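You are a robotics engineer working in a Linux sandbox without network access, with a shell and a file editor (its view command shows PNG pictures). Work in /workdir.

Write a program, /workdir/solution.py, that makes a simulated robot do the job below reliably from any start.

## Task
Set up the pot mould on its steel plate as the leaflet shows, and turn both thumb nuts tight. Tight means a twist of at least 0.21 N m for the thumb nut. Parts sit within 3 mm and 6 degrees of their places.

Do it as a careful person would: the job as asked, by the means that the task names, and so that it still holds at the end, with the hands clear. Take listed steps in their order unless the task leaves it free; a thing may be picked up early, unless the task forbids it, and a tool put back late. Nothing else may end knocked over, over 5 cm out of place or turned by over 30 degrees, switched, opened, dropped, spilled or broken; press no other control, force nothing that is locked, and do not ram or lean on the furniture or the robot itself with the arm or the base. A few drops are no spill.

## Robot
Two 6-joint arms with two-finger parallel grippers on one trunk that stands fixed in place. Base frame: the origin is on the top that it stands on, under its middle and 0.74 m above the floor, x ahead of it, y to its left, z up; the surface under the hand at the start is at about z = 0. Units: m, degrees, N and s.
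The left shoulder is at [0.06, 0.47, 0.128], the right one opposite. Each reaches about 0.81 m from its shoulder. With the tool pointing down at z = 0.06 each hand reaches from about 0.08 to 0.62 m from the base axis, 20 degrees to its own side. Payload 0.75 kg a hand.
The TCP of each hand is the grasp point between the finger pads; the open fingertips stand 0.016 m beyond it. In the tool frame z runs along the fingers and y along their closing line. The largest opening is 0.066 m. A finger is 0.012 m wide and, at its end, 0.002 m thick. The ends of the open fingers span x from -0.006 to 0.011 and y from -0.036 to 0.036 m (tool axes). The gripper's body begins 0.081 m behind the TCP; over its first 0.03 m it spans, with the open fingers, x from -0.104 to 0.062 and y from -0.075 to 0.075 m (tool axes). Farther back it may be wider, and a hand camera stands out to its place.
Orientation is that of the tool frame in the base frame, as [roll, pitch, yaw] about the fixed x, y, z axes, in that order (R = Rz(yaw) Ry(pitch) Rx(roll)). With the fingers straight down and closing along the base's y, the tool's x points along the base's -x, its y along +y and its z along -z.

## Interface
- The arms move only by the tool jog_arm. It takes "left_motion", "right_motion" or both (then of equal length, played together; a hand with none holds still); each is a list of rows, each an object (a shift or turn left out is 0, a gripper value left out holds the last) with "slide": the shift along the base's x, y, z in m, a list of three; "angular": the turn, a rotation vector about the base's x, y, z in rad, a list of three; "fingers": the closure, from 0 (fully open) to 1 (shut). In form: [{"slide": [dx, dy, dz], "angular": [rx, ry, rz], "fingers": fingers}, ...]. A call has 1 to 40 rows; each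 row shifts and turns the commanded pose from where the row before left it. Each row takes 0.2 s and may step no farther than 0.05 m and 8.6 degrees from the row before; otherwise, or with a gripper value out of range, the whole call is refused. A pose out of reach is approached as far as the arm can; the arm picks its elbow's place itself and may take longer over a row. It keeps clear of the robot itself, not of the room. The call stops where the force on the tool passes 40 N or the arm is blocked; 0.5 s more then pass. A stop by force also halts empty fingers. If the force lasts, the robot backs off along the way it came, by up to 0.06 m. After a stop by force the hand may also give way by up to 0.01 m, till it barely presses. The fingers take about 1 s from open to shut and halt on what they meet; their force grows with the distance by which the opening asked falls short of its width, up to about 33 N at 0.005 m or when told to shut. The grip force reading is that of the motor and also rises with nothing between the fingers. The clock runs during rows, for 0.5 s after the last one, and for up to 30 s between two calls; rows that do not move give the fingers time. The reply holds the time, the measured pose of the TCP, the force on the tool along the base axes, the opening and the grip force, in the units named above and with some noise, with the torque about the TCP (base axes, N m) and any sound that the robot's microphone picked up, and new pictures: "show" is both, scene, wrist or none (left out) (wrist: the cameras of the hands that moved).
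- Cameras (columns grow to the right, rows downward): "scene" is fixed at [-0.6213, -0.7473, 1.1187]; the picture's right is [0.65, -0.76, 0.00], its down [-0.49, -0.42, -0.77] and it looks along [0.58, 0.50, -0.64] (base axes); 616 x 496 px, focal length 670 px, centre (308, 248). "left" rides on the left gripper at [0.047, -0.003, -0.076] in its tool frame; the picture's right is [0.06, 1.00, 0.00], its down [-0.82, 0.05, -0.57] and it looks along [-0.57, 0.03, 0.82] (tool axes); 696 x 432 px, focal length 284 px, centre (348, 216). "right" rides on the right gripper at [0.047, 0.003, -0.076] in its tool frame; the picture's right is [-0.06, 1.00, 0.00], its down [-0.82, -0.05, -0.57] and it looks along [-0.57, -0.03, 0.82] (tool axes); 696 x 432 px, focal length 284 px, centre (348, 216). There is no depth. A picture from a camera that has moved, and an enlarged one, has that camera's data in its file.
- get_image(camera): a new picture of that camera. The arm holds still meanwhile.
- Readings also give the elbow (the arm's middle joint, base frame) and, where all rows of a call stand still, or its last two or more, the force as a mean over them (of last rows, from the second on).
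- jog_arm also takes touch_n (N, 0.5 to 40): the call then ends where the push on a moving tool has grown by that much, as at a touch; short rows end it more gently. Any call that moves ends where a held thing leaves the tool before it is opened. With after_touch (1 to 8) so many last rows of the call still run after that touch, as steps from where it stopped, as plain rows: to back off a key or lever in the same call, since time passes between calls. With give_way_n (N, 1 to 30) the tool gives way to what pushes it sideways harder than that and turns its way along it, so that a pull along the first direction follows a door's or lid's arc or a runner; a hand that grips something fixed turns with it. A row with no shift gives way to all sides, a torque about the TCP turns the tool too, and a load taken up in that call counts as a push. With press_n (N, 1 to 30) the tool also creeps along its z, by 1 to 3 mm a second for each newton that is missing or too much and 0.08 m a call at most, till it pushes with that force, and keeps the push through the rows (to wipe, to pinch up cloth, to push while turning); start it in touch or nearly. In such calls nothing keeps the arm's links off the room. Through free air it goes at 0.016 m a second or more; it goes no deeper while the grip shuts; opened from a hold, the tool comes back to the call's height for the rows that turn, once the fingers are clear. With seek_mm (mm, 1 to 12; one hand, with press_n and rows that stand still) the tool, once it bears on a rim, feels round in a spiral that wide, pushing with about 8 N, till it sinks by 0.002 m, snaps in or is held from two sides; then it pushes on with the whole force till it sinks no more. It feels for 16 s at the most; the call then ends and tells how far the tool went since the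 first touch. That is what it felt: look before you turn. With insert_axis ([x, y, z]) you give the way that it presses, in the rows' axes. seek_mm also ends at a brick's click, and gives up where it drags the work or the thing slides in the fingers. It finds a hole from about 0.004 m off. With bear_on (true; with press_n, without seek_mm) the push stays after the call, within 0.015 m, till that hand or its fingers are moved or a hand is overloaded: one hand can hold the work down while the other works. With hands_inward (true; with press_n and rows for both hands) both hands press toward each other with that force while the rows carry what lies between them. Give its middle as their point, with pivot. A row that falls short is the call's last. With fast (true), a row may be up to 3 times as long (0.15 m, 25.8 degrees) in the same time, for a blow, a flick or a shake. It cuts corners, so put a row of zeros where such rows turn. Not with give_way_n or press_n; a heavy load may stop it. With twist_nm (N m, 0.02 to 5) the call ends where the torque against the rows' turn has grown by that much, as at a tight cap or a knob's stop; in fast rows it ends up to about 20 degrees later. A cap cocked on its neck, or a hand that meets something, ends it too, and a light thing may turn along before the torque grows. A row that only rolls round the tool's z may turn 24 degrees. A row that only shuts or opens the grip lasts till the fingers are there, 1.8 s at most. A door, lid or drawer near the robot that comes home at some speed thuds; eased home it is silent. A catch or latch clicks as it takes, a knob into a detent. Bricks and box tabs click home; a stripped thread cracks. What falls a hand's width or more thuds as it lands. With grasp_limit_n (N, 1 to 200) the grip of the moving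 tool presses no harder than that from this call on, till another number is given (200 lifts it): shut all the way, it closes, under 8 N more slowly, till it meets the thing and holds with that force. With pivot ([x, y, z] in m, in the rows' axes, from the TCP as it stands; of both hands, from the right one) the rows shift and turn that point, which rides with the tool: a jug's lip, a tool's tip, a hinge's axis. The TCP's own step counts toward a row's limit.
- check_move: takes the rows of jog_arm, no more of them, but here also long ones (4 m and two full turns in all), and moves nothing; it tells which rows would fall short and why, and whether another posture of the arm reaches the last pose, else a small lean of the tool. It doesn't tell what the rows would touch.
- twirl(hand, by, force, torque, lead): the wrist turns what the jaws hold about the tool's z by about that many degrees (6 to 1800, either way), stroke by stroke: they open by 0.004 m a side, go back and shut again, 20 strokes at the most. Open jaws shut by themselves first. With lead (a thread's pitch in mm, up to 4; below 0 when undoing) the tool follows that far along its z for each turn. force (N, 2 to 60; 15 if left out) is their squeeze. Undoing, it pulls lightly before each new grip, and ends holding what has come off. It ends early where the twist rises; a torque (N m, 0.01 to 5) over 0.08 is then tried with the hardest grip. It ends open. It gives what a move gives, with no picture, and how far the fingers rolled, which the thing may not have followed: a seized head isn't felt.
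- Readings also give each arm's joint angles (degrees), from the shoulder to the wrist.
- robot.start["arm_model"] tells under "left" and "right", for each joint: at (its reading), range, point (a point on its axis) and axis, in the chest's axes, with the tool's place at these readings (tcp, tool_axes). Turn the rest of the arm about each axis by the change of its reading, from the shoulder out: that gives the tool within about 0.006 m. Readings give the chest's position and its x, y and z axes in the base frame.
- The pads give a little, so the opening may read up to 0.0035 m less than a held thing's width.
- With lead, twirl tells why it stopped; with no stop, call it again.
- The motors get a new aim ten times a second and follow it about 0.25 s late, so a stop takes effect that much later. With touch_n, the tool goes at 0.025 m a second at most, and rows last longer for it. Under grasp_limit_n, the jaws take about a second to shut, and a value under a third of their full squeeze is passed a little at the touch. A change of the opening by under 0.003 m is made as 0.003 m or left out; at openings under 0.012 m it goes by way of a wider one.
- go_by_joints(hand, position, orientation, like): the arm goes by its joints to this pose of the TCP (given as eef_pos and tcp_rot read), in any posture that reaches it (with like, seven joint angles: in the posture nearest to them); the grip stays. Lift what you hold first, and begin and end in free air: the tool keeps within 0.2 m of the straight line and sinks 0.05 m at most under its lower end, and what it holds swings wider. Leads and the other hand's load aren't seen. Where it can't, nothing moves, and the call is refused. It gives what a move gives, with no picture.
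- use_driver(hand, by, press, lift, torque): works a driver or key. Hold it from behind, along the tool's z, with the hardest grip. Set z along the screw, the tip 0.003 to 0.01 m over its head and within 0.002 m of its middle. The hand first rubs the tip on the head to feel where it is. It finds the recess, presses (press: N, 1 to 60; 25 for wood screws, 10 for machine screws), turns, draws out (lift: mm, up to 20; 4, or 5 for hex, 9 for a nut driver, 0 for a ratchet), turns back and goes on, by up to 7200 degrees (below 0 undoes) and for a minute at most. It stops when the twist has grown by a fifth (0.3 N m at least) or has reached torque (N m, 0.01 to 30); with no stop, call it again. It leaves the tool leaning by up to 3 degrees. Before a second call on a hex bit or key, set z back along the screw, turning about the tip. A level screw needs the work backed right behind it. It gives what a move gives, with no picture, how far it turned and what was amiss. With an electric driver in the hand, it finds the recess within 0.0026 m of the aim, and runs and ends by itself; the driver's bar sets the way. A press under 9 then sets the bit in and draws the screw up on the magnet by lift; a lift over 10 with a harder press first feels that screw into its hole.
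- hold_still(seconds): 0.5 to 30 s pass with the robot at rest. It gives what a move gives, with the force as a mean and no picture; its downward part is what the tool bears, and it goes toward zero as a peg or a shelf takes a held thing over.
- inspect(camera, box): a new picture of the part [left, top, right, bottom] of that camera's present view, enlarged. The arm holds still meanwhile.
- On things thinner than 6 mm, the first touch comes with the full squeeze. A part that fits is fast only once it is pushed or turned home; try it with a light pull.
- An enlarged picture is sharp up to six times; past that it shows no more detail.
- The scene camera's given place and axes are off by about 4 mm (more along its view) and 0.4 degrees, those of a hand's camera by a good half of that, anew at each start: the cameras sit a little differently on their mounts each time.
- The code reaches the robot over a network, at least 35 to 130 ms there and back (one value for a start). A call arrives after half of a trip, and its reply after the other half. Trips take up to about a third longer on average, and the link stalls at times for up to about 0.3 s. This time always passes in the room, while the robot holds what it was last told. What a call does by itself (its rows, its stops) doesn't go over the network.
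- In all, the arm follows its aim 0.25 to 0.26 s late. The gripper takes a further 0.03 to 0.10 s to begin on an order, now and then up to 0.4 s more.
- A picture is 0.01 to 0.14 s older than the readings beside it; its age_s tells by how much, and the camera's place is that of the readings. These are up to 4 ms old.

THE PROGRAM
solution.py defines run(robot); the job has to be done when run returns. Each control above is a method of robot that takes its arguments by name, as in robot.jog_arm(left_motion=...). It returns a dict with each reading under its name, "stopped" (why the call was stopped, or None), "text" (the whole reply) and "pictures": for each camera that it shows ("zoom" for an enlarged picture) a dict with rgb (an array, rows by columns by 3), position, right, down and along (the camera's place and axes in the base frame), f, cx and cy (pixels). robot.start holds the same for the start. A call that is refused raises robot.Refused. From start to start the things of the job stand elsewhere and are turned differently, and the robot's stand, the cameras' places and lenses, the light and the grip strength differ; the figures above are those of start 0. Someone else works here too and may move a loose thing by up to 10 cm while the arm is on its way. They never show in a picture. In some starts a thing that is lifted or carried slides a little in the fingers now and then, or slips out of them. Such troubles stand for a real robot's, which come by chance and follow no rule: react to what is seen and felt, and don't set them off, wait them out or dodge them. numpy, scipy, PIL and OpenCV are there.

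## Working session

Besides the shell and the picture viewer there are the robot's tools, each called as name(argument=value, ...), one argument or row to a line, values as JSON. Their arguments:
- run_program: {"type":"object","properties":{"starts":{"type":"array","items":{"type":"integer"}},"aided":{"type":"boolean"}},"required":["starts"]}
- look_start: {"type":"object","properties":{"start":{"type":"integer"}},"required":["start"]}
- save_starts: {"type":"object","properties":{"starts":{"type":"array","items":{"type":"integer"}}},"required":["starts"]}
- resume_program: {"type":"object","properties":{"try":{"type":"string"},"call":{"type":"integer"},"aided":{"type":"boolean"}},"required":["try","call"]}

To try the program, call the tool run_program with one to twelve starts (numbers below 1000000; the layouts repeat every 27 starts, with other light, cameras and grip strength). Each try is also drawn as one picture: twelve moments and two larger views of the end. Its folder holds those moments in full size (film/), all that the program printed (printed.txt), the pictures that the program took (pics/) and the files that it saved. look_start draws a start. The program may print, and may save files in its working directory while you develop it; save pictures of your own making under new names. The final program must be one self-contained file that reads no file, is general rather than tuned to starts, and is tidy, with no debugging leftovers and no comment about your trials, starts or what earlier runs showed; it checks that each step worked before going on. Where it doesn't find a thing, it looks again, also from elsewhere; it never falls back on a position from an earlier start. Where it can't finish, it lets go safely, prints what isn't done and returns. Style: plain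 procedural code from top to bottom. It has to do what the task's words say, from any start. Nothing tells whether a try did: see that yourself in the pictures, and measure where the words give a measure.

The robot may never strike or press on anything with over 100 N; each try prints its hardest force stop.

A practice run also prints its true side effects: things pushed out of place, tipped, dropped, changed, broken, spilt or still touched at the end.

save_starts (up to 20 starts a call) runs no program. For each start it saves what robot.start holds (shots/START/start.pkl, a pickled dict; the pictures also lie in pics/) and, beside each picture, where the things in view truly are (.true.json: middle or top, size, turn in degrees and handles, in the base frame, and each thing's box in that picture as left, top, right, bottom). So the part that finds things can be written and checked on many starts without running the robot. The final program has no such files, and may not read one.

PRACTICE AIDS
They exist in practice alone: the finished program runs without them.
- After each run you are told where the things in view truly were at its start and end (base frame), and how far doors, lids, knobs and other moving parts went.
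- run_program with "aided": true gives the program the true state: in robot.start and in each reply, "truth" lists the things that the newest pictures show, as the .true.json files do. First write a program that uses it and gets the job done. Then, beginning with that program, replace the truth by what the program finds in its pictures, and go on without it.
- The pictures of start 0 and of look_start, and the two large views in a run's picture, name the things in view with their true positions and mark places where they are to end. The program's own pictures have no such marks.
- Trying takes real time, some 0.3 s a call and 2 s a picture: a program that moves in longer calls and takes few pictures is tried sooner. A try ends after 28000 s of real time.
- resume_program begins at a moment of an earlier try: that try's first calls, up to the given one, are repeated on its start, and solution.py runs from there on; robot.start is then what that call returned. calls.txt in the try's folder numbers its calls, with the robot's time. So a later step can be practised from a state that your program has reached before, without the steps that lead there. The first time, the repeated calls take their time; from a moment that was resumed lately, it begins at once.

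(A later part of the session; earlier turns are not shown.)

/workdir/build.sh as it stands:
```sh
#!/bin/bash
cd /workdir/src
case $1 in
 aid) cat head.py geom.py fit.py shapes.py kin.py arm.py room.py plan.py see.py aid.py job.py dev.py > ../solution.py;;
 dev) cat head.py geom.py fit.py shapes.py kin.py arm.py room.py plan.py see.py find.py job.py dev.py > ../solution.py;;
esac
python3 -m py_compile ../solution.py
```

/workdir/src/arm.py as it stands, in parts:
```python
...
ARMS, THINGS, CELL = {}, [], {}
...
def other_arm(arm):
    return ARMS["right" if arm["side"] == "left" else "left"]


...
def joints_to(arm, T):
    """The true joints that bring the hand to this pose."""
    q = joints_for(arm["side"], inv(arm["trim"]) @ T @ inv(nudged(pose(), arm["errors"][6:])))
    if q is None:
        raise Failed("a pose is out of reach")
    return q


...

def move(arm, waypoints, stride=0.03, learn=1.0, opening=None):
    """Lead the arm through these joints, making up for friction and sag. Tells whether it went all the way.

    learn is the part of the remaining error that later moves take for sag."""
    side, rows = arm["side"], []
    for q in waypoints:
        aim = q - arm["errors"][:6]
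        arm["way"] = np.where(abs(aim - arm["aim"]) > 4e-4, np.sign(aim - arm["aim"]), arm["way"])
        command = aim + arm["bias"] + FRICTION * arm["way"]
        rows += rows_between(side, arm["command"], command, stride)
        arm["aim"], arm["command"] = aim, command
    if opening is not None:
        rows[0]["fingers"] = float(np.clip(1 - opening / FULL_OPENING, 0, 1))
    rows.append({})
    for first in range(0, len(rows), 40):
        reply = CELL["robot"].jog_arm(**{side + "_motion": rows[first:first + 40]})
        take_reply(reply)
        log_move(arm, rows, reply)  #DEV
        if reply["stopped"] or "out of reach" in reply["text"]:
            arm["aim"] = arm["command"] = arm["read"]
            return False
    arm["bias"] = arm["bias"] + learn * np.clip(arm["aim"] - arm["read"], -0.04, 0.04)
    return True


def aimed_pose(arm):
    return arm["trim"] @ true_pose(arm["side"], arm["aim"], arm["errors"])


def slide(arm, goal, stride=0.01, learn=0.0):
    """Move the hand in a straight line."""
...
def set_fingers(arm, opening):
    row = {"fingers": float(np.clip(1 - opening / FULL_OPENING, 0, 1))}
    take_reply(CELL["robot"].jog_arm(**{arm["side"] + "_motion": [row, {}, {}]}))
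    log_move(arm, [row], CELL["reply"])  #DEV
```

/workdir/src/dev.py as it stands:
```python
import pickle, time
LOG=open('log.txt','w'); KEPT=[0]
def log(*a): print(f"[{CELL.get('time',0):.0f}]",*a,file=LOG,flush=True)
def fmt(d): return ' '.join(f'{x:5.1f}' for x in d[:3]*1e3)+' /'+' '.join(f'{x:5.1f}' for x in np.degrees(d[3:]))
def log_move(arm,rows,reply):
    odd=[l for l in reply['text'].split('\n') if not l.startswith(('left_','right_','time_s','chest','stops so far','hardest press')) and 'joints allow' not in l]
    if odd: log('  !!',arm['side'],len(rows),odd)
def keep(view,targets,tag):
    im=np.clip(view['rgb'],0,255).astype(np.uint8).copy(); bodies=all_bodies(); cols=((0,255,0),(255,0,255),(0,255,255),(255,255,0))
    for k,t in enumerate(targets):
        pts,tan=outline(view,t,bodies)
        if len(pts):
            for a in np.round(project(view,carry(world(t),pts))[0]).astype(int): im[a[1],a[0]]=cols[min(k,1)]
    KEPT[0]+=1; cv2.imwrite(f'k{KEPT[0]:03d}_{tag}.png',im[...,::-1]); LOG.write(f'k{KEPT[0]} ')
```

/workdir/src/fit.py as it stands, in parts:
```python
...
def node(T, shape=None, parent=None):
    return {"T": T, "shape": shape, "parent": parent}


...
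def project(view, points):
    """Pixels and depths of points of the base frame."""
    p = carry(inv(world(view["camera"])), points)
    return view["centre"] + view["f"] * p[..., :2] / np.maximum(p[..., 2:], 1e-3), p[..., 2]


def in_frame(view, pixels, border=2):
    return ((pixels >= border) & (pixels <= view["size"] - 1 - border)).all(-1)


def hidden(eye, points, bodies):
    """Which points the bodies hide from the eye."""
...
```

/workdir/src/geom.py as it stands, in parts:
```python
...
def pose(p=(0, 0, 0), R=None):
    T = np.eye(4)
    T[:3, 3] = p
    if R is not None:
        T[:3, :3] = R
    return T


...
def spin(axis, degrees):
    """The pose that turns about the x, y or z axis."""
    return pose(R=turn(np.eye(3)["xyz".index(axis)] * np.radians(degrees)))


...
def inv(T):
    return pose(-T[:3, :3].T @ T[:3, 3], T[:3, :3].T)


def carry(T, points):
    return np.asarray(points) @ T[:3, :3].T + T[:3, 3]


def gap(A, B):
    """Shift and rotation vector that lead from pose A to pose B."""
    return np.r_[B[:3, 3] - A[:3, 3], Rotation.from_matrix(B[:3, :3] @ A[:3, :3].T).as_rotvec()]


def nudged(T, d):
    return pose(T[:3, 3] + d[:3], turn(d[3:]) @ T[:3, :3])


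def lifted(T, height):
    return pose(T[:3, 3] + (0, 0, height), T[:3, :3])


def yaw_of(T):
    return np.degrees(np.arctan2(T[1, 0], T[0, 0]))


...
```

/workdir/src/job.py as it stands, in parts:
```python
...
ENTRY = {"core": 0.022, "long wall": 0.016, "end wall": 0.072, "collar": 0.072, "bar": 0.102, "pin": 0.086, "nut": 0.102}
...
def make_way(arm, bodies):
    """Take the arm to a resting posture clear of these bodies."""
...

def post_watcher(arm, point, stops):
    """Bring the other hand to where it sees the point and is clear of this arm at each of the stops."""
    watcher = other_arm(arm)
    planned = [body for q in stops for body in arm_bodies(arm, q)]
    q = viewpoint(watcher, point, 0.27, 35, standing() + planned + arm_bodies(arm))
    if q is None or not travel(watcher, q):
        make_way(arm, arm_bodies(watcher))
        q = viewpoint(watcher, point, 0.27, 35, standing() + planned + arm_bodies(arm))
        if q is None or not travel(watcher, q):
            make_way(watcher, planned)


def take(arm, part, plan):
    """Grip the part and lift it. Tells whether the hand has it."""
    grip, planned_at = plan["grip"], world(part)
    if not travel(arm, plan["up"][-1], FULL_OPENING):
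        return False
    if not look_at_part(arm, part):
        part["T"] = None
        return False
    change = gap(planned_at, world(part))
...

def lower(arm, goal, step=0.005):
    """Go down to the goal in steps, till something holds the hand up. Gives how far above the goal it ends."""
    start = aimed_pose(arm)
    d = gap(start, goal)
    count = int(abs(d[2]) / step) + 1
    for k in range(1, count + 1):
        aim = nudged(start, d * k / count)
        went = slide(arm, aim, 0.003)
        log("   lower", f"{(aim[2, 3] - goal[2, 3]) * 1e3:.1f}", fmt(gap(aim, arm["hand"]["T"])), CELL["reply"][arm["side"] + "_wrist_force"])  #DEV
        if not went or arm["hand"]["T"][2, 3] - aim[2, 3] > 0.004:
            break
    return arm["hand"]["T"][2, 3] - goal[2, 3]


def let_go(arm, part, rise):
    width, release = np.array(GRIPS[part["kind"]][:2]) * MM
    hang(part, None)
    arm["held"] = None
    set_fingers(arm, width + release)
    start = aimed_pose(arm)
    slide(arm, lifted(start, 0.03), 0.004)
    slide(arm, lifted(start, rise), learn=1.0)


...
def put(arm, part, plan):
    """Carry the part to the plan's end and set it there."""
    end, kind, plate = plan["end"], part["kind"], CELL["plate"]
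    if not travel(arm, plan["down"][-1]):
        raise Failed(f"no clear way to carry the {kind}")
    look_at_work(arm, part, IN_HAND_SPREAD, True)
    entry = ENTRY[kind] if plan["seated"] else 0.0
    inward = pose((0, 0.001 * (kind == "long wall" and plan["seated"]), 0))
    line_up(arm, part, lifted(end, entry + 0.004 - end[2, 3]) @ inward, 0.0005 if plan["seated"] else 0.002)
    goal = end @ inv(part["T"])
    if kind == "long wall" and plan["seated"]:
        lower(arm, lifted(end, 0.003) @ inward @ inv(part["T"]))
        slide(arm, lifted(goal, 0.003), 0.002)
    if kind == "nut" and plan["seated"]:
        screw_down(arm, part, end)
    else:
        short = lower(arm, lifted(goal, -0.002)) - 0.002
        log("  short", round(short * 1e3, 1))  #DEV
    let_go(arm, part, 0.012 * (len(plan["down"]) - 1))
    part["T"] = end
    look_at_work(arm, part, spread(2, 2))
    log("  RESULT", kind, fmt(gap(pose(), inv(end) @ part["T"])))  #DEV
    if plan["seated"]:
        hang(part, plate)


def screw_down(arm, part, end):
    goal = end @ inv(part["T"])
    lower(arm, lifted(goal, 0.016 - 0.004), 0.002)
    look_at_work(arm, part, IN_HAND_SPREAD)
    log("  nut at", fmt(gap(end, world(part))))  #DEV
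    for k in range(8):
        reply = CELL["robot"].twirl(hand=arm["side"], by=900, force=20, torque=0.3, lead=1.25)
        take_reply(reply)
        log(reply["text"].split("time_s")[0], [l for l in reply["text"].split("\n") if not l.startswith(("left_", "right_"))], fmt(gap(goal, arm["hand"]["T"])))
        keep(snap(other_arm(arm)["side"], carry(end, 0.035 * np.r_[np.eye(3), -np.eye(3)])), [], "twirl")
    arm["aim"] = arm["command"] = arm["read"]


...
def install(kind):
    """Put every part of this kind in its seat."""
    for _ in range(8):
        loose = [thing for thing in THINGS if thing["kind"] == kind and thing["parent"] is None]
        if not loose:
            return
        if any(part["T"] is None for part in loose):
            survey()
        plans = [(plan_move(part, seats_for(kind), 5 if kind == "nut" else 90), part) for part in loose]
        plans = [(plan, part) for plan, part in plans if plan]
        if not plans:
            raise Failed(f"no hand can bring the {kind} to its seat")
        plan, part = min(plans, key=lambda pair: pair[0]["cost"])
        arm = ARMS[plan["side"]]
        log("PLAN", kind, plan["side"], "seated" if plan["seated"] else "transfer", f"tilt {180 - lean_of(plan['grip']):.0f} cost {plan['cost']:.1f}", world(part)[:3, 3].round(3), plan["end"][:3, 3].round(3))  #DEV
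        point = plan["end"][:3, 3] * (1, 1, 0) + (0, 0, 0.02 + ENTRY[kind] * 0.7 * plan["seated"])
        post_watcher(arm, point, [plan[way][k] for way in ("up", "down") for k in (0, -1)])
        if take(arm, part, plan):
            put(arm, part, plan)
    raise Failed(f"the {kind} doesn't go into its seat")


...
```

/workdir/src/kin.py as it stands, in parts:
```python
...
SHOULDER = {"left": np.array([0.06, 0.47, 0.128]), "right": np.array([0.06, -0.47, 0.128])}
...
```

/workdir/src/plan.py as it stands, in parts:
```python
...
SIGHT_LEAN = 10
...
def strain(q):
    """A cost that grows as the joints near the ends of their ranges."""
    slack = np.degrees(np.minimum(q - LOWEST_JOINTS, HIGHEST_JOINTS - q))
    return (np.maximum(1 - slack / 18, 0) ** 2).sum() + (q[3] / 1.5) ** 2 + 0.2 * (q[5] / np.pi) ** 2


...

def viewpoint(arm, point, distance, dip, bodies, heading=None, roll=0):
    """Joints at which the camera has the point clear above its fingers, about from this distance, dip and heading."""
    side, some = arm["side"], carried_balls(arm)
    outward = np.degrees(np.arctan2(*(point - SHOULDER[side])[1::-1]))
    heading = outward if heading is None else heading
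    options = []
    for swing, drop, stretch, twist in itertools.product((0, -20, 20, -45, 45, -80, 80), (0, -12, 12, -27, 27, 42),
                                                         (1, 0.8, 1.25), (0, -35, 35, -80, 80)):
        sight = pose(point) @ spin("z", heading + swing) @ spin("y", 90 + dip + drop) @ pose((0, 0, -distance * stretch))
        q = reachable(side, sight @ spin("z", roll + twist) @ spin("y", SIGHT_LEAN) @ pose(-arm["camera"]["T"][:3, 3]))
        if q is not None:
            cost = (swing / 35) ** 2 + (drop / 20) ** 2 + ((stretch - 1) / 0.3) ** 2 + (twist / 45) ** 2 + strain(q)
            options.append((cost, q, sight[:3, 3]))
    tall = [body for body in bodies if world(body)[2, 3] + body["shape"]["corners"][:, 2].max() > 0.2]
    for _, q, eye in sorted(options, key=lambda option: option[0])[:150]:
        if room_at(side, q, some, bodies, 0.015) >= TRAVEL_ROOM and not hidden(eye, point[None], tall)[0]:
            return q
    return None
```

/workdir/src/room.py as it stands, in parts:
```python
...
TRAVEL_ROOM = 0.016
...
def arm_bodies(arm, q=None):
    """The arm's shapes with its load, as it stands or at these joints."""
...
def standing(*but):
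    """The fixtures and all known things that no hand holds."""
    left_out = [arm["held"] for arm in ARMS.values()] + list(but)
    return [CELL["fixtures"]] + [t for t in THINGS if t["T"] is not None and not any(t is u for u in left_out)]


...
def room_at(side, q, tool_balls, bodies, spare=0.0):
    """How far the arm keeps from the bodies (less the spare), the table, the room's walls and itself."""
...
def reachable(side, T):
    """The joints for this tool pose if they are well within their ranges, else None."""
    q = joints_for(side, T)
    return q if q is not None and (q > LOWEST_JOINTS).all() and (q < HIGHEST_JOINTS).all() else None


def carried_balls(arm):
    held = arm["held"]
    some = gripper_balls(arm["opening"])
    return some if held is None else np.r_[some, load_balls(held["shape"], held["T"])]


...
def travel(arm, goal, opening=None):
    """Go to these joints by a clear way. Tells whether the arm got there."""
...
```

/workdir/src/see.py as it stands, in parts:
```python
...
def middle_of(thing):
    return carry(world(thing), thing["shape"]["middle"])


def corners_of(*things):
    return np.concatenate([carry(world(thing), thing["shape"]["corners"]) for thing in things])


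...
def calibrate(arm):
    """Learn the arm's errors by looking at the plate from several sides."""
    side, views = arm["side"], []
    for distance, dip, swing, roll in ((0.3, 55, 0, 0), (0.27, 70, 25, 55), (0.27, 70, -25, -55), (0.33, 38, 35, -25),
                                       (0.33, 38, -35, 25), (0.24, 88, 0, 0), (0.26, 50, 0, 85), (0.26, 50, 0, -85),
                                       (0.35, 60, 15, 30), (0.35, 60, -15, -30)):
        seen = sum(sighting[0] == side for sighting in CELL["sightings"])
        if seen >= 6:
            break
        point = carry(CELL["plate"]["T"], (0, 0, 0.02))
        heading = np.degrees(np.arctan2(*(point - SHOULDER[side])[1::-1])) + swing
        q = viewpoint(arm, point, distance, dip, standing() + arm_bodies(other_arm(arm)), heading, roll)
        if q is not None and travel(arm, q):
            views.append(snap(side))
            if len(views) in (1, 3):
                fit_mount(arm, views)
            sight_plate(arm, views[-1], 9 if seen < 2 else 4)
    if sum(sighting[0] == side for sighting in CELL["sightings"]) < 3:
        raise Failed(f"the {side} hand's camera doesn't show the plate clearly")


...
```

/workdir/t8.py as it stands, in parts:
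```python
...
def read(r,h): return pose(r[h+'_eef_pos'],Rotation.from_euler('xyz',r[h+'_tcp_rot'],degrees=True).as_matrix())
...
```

```bash
cd /workdir; python3 - <<'E'
s=open('src/plan.py').read()
s=s[:s.index('def viewpoint(')]+'''def outward(arm, point):
    """The heading from the arm's shoulder to the point."""
    return np.degrees(np.arctan2(*(point - SHOULDER[arm["side"]])[1::-1]))


def viewpoint(arm, points, distance, dip, heading, bodies, roll=0):
    """Joints at which the camera sees the points past its fingers, about from this distance, dip and heading."""
    side, some, mount = arm["side"], carried_balls(arm), arm["camera"]["T"]
    middle, options = (points.min(0) + points.max(0)) / 2, []
    for swing, drop, stretch, twist in itertools.product((0, -18, 18, -40, 40, -75, 75), (0, -12, 12, -27, 27, 42),
                                                         (1, 0.8, 1.25), (0, -35, 35, -80, 80)):
        sight = pose(middle) @ spin("z", heading + swing) @ spin("y", 90 + dip + drop) @ pose((0, 0, -distance * stretch))
        tool = sight @ spin("z", roll + twist) @ spin("y", SIGHT_LEAN) @ pose(-mount[:3, 3])
        q = reachable(side, tool)
        if q is not None:
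            cost = (swing / 30) ** 2 + (drop / 25) ** 2 + ((stretch - 1) / 0.3) ** 2 + (twist / 70) ** 2 + strain(q)
            options.append((cost, q, tool))
    tall = [body for body in bodies if corners_of(body)[:, 2].max() > 0.125]
    best = (np.inf, None)
    for cost, q, tool in sorted(options, key=lambda option: option[0])[:300]:
        if cost < best[0] and room_at(side, q, some, bodies, 0.015) >= TRAVEL_ROOM:
            lens = dict(CELL["lenses"][side], camera=node(tool @ mount))
            fingers = [node(tool @ finger["T"], finger["shape"]) for finger in arm["fingers"].values()]
            seen = in_frame(lens, project(lens, points)[0], 8) & ~hidden((tool @ mount)[:3, 3], points, tall + fingers)
            if seen.any() and cost + 5 * (1 - seen.mean()) < best[0]:
                best = cost + 5 * (1 - seen.mean()), q
    return best[1]
'''
open('src/plan.py','w').write(s)
s=open('src/see.py').read()
s=s.replace('''        point = carry(CELL["plate"]["T"], (0, 0, 0.02))
        heading = np.degrees(np.arctan2(*(point - SHOULDER[side])[1::-1])) + swing
        q = viewpoint(arm, point, distance, dip, standing() + arm_bodies(other_arm(arm)), heading, roll)
''','''        points = carry(CELL["plate"]["T"], [(-0.04, 0, 0.02), (0.04, 0, 0.02)])
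        q = viewpoint(arm, points, distance, dip, outward(arm, points.mean(0)) + swing,
                      standing() + arm_bodies(other_arm(arm)), roll)
''')
open('src/see.py','w').write(s)
s=open('src/job.py').read()
a=s.index('def post_watcher'); b=s.index('def take(')
s=s[:a]+'''def post_watcher(arm, part, plan):
    """Bring the other hand to where it sees the part's end from the side and is out of this arm's way."""
    watcher, end = other_arm(arm), plan["end"]
    low, high = part["shape"]["corners"].min(0), part["shape"]["corners"].max(0)
    rise = ENTRY[part["kind"]] - end[2, 3] if plan["seated"] else 0
    points = carry(end, [(x, 0, z) for x in (low[0], 0, high[0]) for z in (rise - 0.02, rise, rise + 0.7 * high[2])])
    heading = outward(watcher, end[:3, 3])
    if high[0] > 0.03:
        askew = (heading - yaw_of(end)) % 180 - 90
        heading -= askew - np.clip(askew, -45, 45)
    planned = [body for way in ("up", "down") for k in (0, -1) for body in arm_bodies(arm, plan[way][k])]
    for _ in range(2):
        q = viewpoint(watcher, points, 0.27, 35, heading, standing() + planned + arm_bodies(arm))
        if q is not None and travel(watcher, q):
            return
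        make_way(arm, arm_bodies(watcher))
    make_way(watcher, planned)


'''+s[b:]
a=s.index('def lower('); b=s.index('def let_go(')
s=s[:a]+'''def lower(arm, goal, beyond=0.0015):
    """Go down to the goal, or that far beyond it, till something holds the hand up. Gives how far above it that is."""
    start = aimed_pose(arm)
    way = gap(start, goal)
    aim, lag = start, arm["hand"]["T"][2, 3] - start[2, 3]
    while (left := arm["hand"]["T"][2, 3] - goal[2, 3]) > -beyond:
        z = aim[2, 3] - np.clip(left / 3, 0.0025, 0.005)
        aim = nudged(start, way * min((start[2, 3] - z) / max(-way[2], 1e-4), 1))
        aim[2, 3] = z
        went = slide(arm, aim, 0.003)
        behind = arm["hand"]["T"][2, 3] - z
        log("   lower", f"{(z - goal[2, 3]) * 1e3:.1f} lag {lag * 1e3:.1f}", fmt(gap(aim, arm["hand"]["T"])), CELL["reply"][arm["side"] + "_wrist_force"], spy(arm["held"]))  #DEV
        if not went or behind - lag > 0.0042:
            break
        lag += np.clip(behind - lag, -0.002, 0.0006)
    return arm["hand"]["T"][2, 3] - goal[2, 3]


'''+s[b:]
s=s.replace('''        lower(arm, lifted(end, 0.003) @ inward @ inv(part["T"]))
        slide(arm, lifted(goal, 0.003), 0.002)
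''','''        lower(arm, goal @ part["T"] @ inward @ inv(part["T"]), -0.004)
        slide(arm, lifted(goal, aimed_pose(arm)[2, 3] - goal[2, 3]), 0.002)
''')
s=s.replace("short = lower(arm, lifted(goal, -0.002)) - 0.002","short = lower(arm, goal)")
s=s.replace("lower(arm, lifted(goal, 0.016 - 0.004), 0.002)","lower(arm, lifted(goal, 0.012))")
s=s.replace('''    arm["held"] = None
    set_fingers(arm, width + release)
    start = aimed_pose(arm)
''','''    arm["held"] = None
    start = lifted(aimed_pose(arm), max(arm["hand"]["T"][2, 3] - aimed_pose(arm)[2, 3] - 0.003, 0))
    move(arm, [joints_to(arm, start)], learn=0.0, loaded=False)
    set_fingers(arm, width + release)
''')
s=s.replace('''        point = plan["end"][:3, 3] * (1, 1, 0) + (0, 0, 0.02 + ENTRY[kind] * 0.7 * plan["seated"])
        post_watcher(arm, point, [plan[way][k] for way in ("up", "down") for k in (0, -1)])
''','''        post_watcher(arm, part, plan)
''')
s=s.replace("move(arm, [joints_to(arm, start)], learn=0.0, loaded=False)","move(arm, [joints_to(arm, start)], learn=0.0, turning=False)")
s=s.replace('''    log("  RESULT", kind, fmt(gap(pose(), inv(end) @ part["T"])))  #DEV''','''    log("  RESULT", kind, fmt(gap(pose(), inv(end) @ part["T"])), spy(part, True))  #DEV''')
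open('src/job.py','w').write(s)
s=open('src/arm.py').read()
s=s.replace("def move(arm, waypoints, stride=0.03, learn=1.0, opening=None):","def move(arm, waypoints, stride=0.03, learn=1.0, opening=None, turning=True):")
s=s.replace('''    learn is the part of the remaining error that later moves take for sag."""''','''    learn is the part of the remaining error that later moves take for sag. Without turning, friction
    is made up for as in the last move, so that the joints only ease off."""''')
s=s.replace('''arm["way"] = np.where(abs(aim - arm["aim"]) > 4e-4,''','''arm["way"] = np.where((abs(aim - arm["aim"]) > 4e-4) & turning,''')
open('src/arm.py','w').write(s)
s=open('src/dev.py').read()
s+='''def spy(part,always=False):
    if part is None or 'truth' not in CELL['robot'].start or not(always or part['kind'] in SPY): return ''
    T=CELL['robot'].get_image(camera='scene')['truth']; m=middle_of(part)
    t=min(T,key=lambda t:np.linalg.norm(np.array(t['centre'])-m)+(0 if part['kind'].split()[0] in t['name'] else 1))
    return f"TRUE {t['name']} {t['centre']} yaw {t['yaw']} tilt {t['tilt']} {t['foot_top_z']}"
SPY=('bar',)
'''
open('src/dev.py','w').write(s)
E
./build.sh aid
```

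```text
(no output)
```

run_program(
  starts=[11,3],
  aided=true,
)

```text
start 11: the program ran to its end; ended at 1460 s after 606 calls; force stops 0; side effects: none; picture: runs/014_start11/film.png
truly, at the start (base frame, m): mould plate middle [0.277, 0.006, 0.051], turned -92.0 degrees; mould core middle [0.021, -0.242, 0.023], turned 112.0 degrees; long wall middle [0.049, 0.252, 0.031], turned 159.0 degrees; end wall middle [0.267, 0.332, 0.031], turned -105.0 degrees; long wall middle [0.193, 0.291, 0.031], turned -87.0 degrees; end wall middle [0.395, 0.103, 0.031], turned -87.0 degrees; collar middle [0.437, -0.304, 0.006], turned -173.0 degrees; clamp bar middle [0.146, -0.018, 0.007], turned -97.0 degrees; drain pin middle [0.264, 0.2, 0.03], turned 138.0 degrees; drain pin middle [0.443, -0.039, 0.03], turned 81.0 degrees; thumb nut middle [0.373, 0.206, 0.009], turned -10.0 degrees; thumb nut middle [0.494, -0.067, 0.009], turned -25.0 degrees; leaflet middle [0.541, 0.234, 0.133], turned -90.0 degrees; pin holder middle [0.368, 0.355, 0.011], turned -90.0 degrees
truly, at the end (base frame, m): mould plate middle [0.277, 0.006, 0.051], turned -92.0 degrees; mould core middle [0.277, 0.006, 0.033], turned 88.0 degrees; long wall middle [0.325, 0.004, 0.041], turned 88.0 degrees; end wall middle [0.279, 0.072, 0.041], turned 178.0 degrees; long wall middle [0.229, 0.008, 0.041], turned -92.0 degrees; end wall middle [0.275, -0.06, 0.041], turned -2.0 degrees; collar middle [0.277, 0.006, 0.046], turned -92.0 degrees; clamp bar middle [0.276, 0.006, 0.079], turned -92.0 degrees; drain pin middle [0.278, 0.032, 0.074], turned 122.0 degrees; drain pin middle [0.276, -0.02, 0.074], turned 115.0 degrees; thumb nut middle [0.281, 0.114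, 0.102], turned -177.0 degrees; thumb nut middle [0.273, -0.102, 0.101], turned 153.0 degrees; leaflet middle [0.541, 0.234, 0.133], turned -90.0 degrees; pin holder middle [0.368, 0.355, 0.011], turned -90.0 degrees

start 3: the program ran to its end; ended at 650 s after 382 calls; force stops 0; side effects: none; picture: runs/014_start3/film.png
truly, at the start (base frame, m): mould plate middle [0.275, 0.006, 0.051], turned -86.0 degrees; mould core middle [0.074, -0.18, 0.023], turned 0.0 degrees; long wall middle [0.408, 0.211, 0.031], turned 85.0 degrees; end wall middle [0.167, 0.278, 0.031], turned -111.0 degrees; long wall middle [0.108, 0.214, 0.031], turned -99.0 degrees; end wall middle [0.306, 0.223, 0.031], turned -102.0 degrees; collar middle [0.321, -0.247, 0.006], turned -179.0 degrees; clamp bar middle [0.131, -0.006, 0.007], turned -79.0 degrees; drain pin middle [0.226, 0.279, 0.03], turned -133.0 degrees; drain pin middle [0.189, 0.193, 0.03], turned 173.0 degrees; thumb nut middle [0.441, -0.027, 0.009], turned 12.0 degrees; thumb nut middle [0.356, 0.262, 0.009], turned 75.0 degrees; pin holder middle [0.368, 0.355, 0.011], turned -90.0 degrees; leaflet middle [0.547, 0.297, 0.133], turned -89.0 degrees
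truly, at the end (base frame, m): mould plate middle [0.275, 0.006, 0.051], turned -86.0 degrees; mould core middle [0.275, 0.006, 0.033], turned -86.0 degrees; long wall middle [0.322, 0.009, 0.041], turned 94.0 degrees; end wall middle [0.274, -0.06, 0.041], turned -176.0 degrees; long wall middle [0.162, 0.156, 0.016], turned -88.0 degrees; end wall middle [0.271, 0.071, 0.041], turned -176.0 degrees; collar middle [0.279, 0.007, 0.022], turned -87.0 degrees; clamp bar middle [0.275, 0.006, 0.079], turned -87.0 degrees; drain pin middle [0.273, 0.032, 0.074], turned -164.0 degrees; drain pin middle [0.231, 0.176, 0.008], turned -78.0 degrees; thumb nut middle [0.441, -0.027, 0.009], turned 12.0 degrees; thumb nut middle [0.356, 0.262, 0.009], turned 75.0 degrees; pin holder middle [0.368, 0.355, 0.011], turned -90.0 degrees; leaflet middle [0.547, 0.297, 0.133], turned -89.0 degrees
Not done: the pin doesn't go into its seat
```

```bash
cd /workdir; ls; wc -l src/*.py; cat build.sh lg.sh
```

```text
__pycache__
build.sh
caldims.py
dims.pkl
dv.py
hands.pkl
lg.sh
mont.py
pics
poses.pkl
runs
shots
solution.py
src
start0
t1.py
t10.py
t2.py
t3.py
t4.py
t5.py
t6.py
t7.py
t8.py
t9.py
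v
   19 src/aid.py
  141 src/arm.py
   20 src/dev.py
   34 src/dev0.py
   19 src/e1.py
   17 src/e2.py
   31 src/e3.py
   22 src/e4.py
   32 src/e5.py
    6 src/e6.py
  196 src/fit.py
  122 src/geom.py
   10 src/head.py
  222 src/job.py
   36 src/kin.py
  131 src/plan.py
  137 src/room.py
  163 src/see.py
   78 src/shapes.py
 1436 total
#!/bin/bash
cd /workdir/src
case $1 in
 aid) cat head.py geom.py fit.py shapes.py kin.py arm.py room.py plan.py see.py aid.py job.py dev.py > ../solution.py;;
 dev) cat head.py geom.py fit.py shapes.py kin.py arm.py room.py plan.py see.py find.py job.py dev.py > ../solution.py;;
esac
python3 -m py_compile ../solution.py
#!/bin/bash
# lg.sh run [pattern]
d=$(ls -d /workdir/runs/$(printf %03d $1)_*${3}); for x in $d; do echo "== $x"; grep -E "${2:-PLAN|RESULT|short|!!|SURVEY|no route}" $x/log.txt | cut -c1-${W:-170}; done
```

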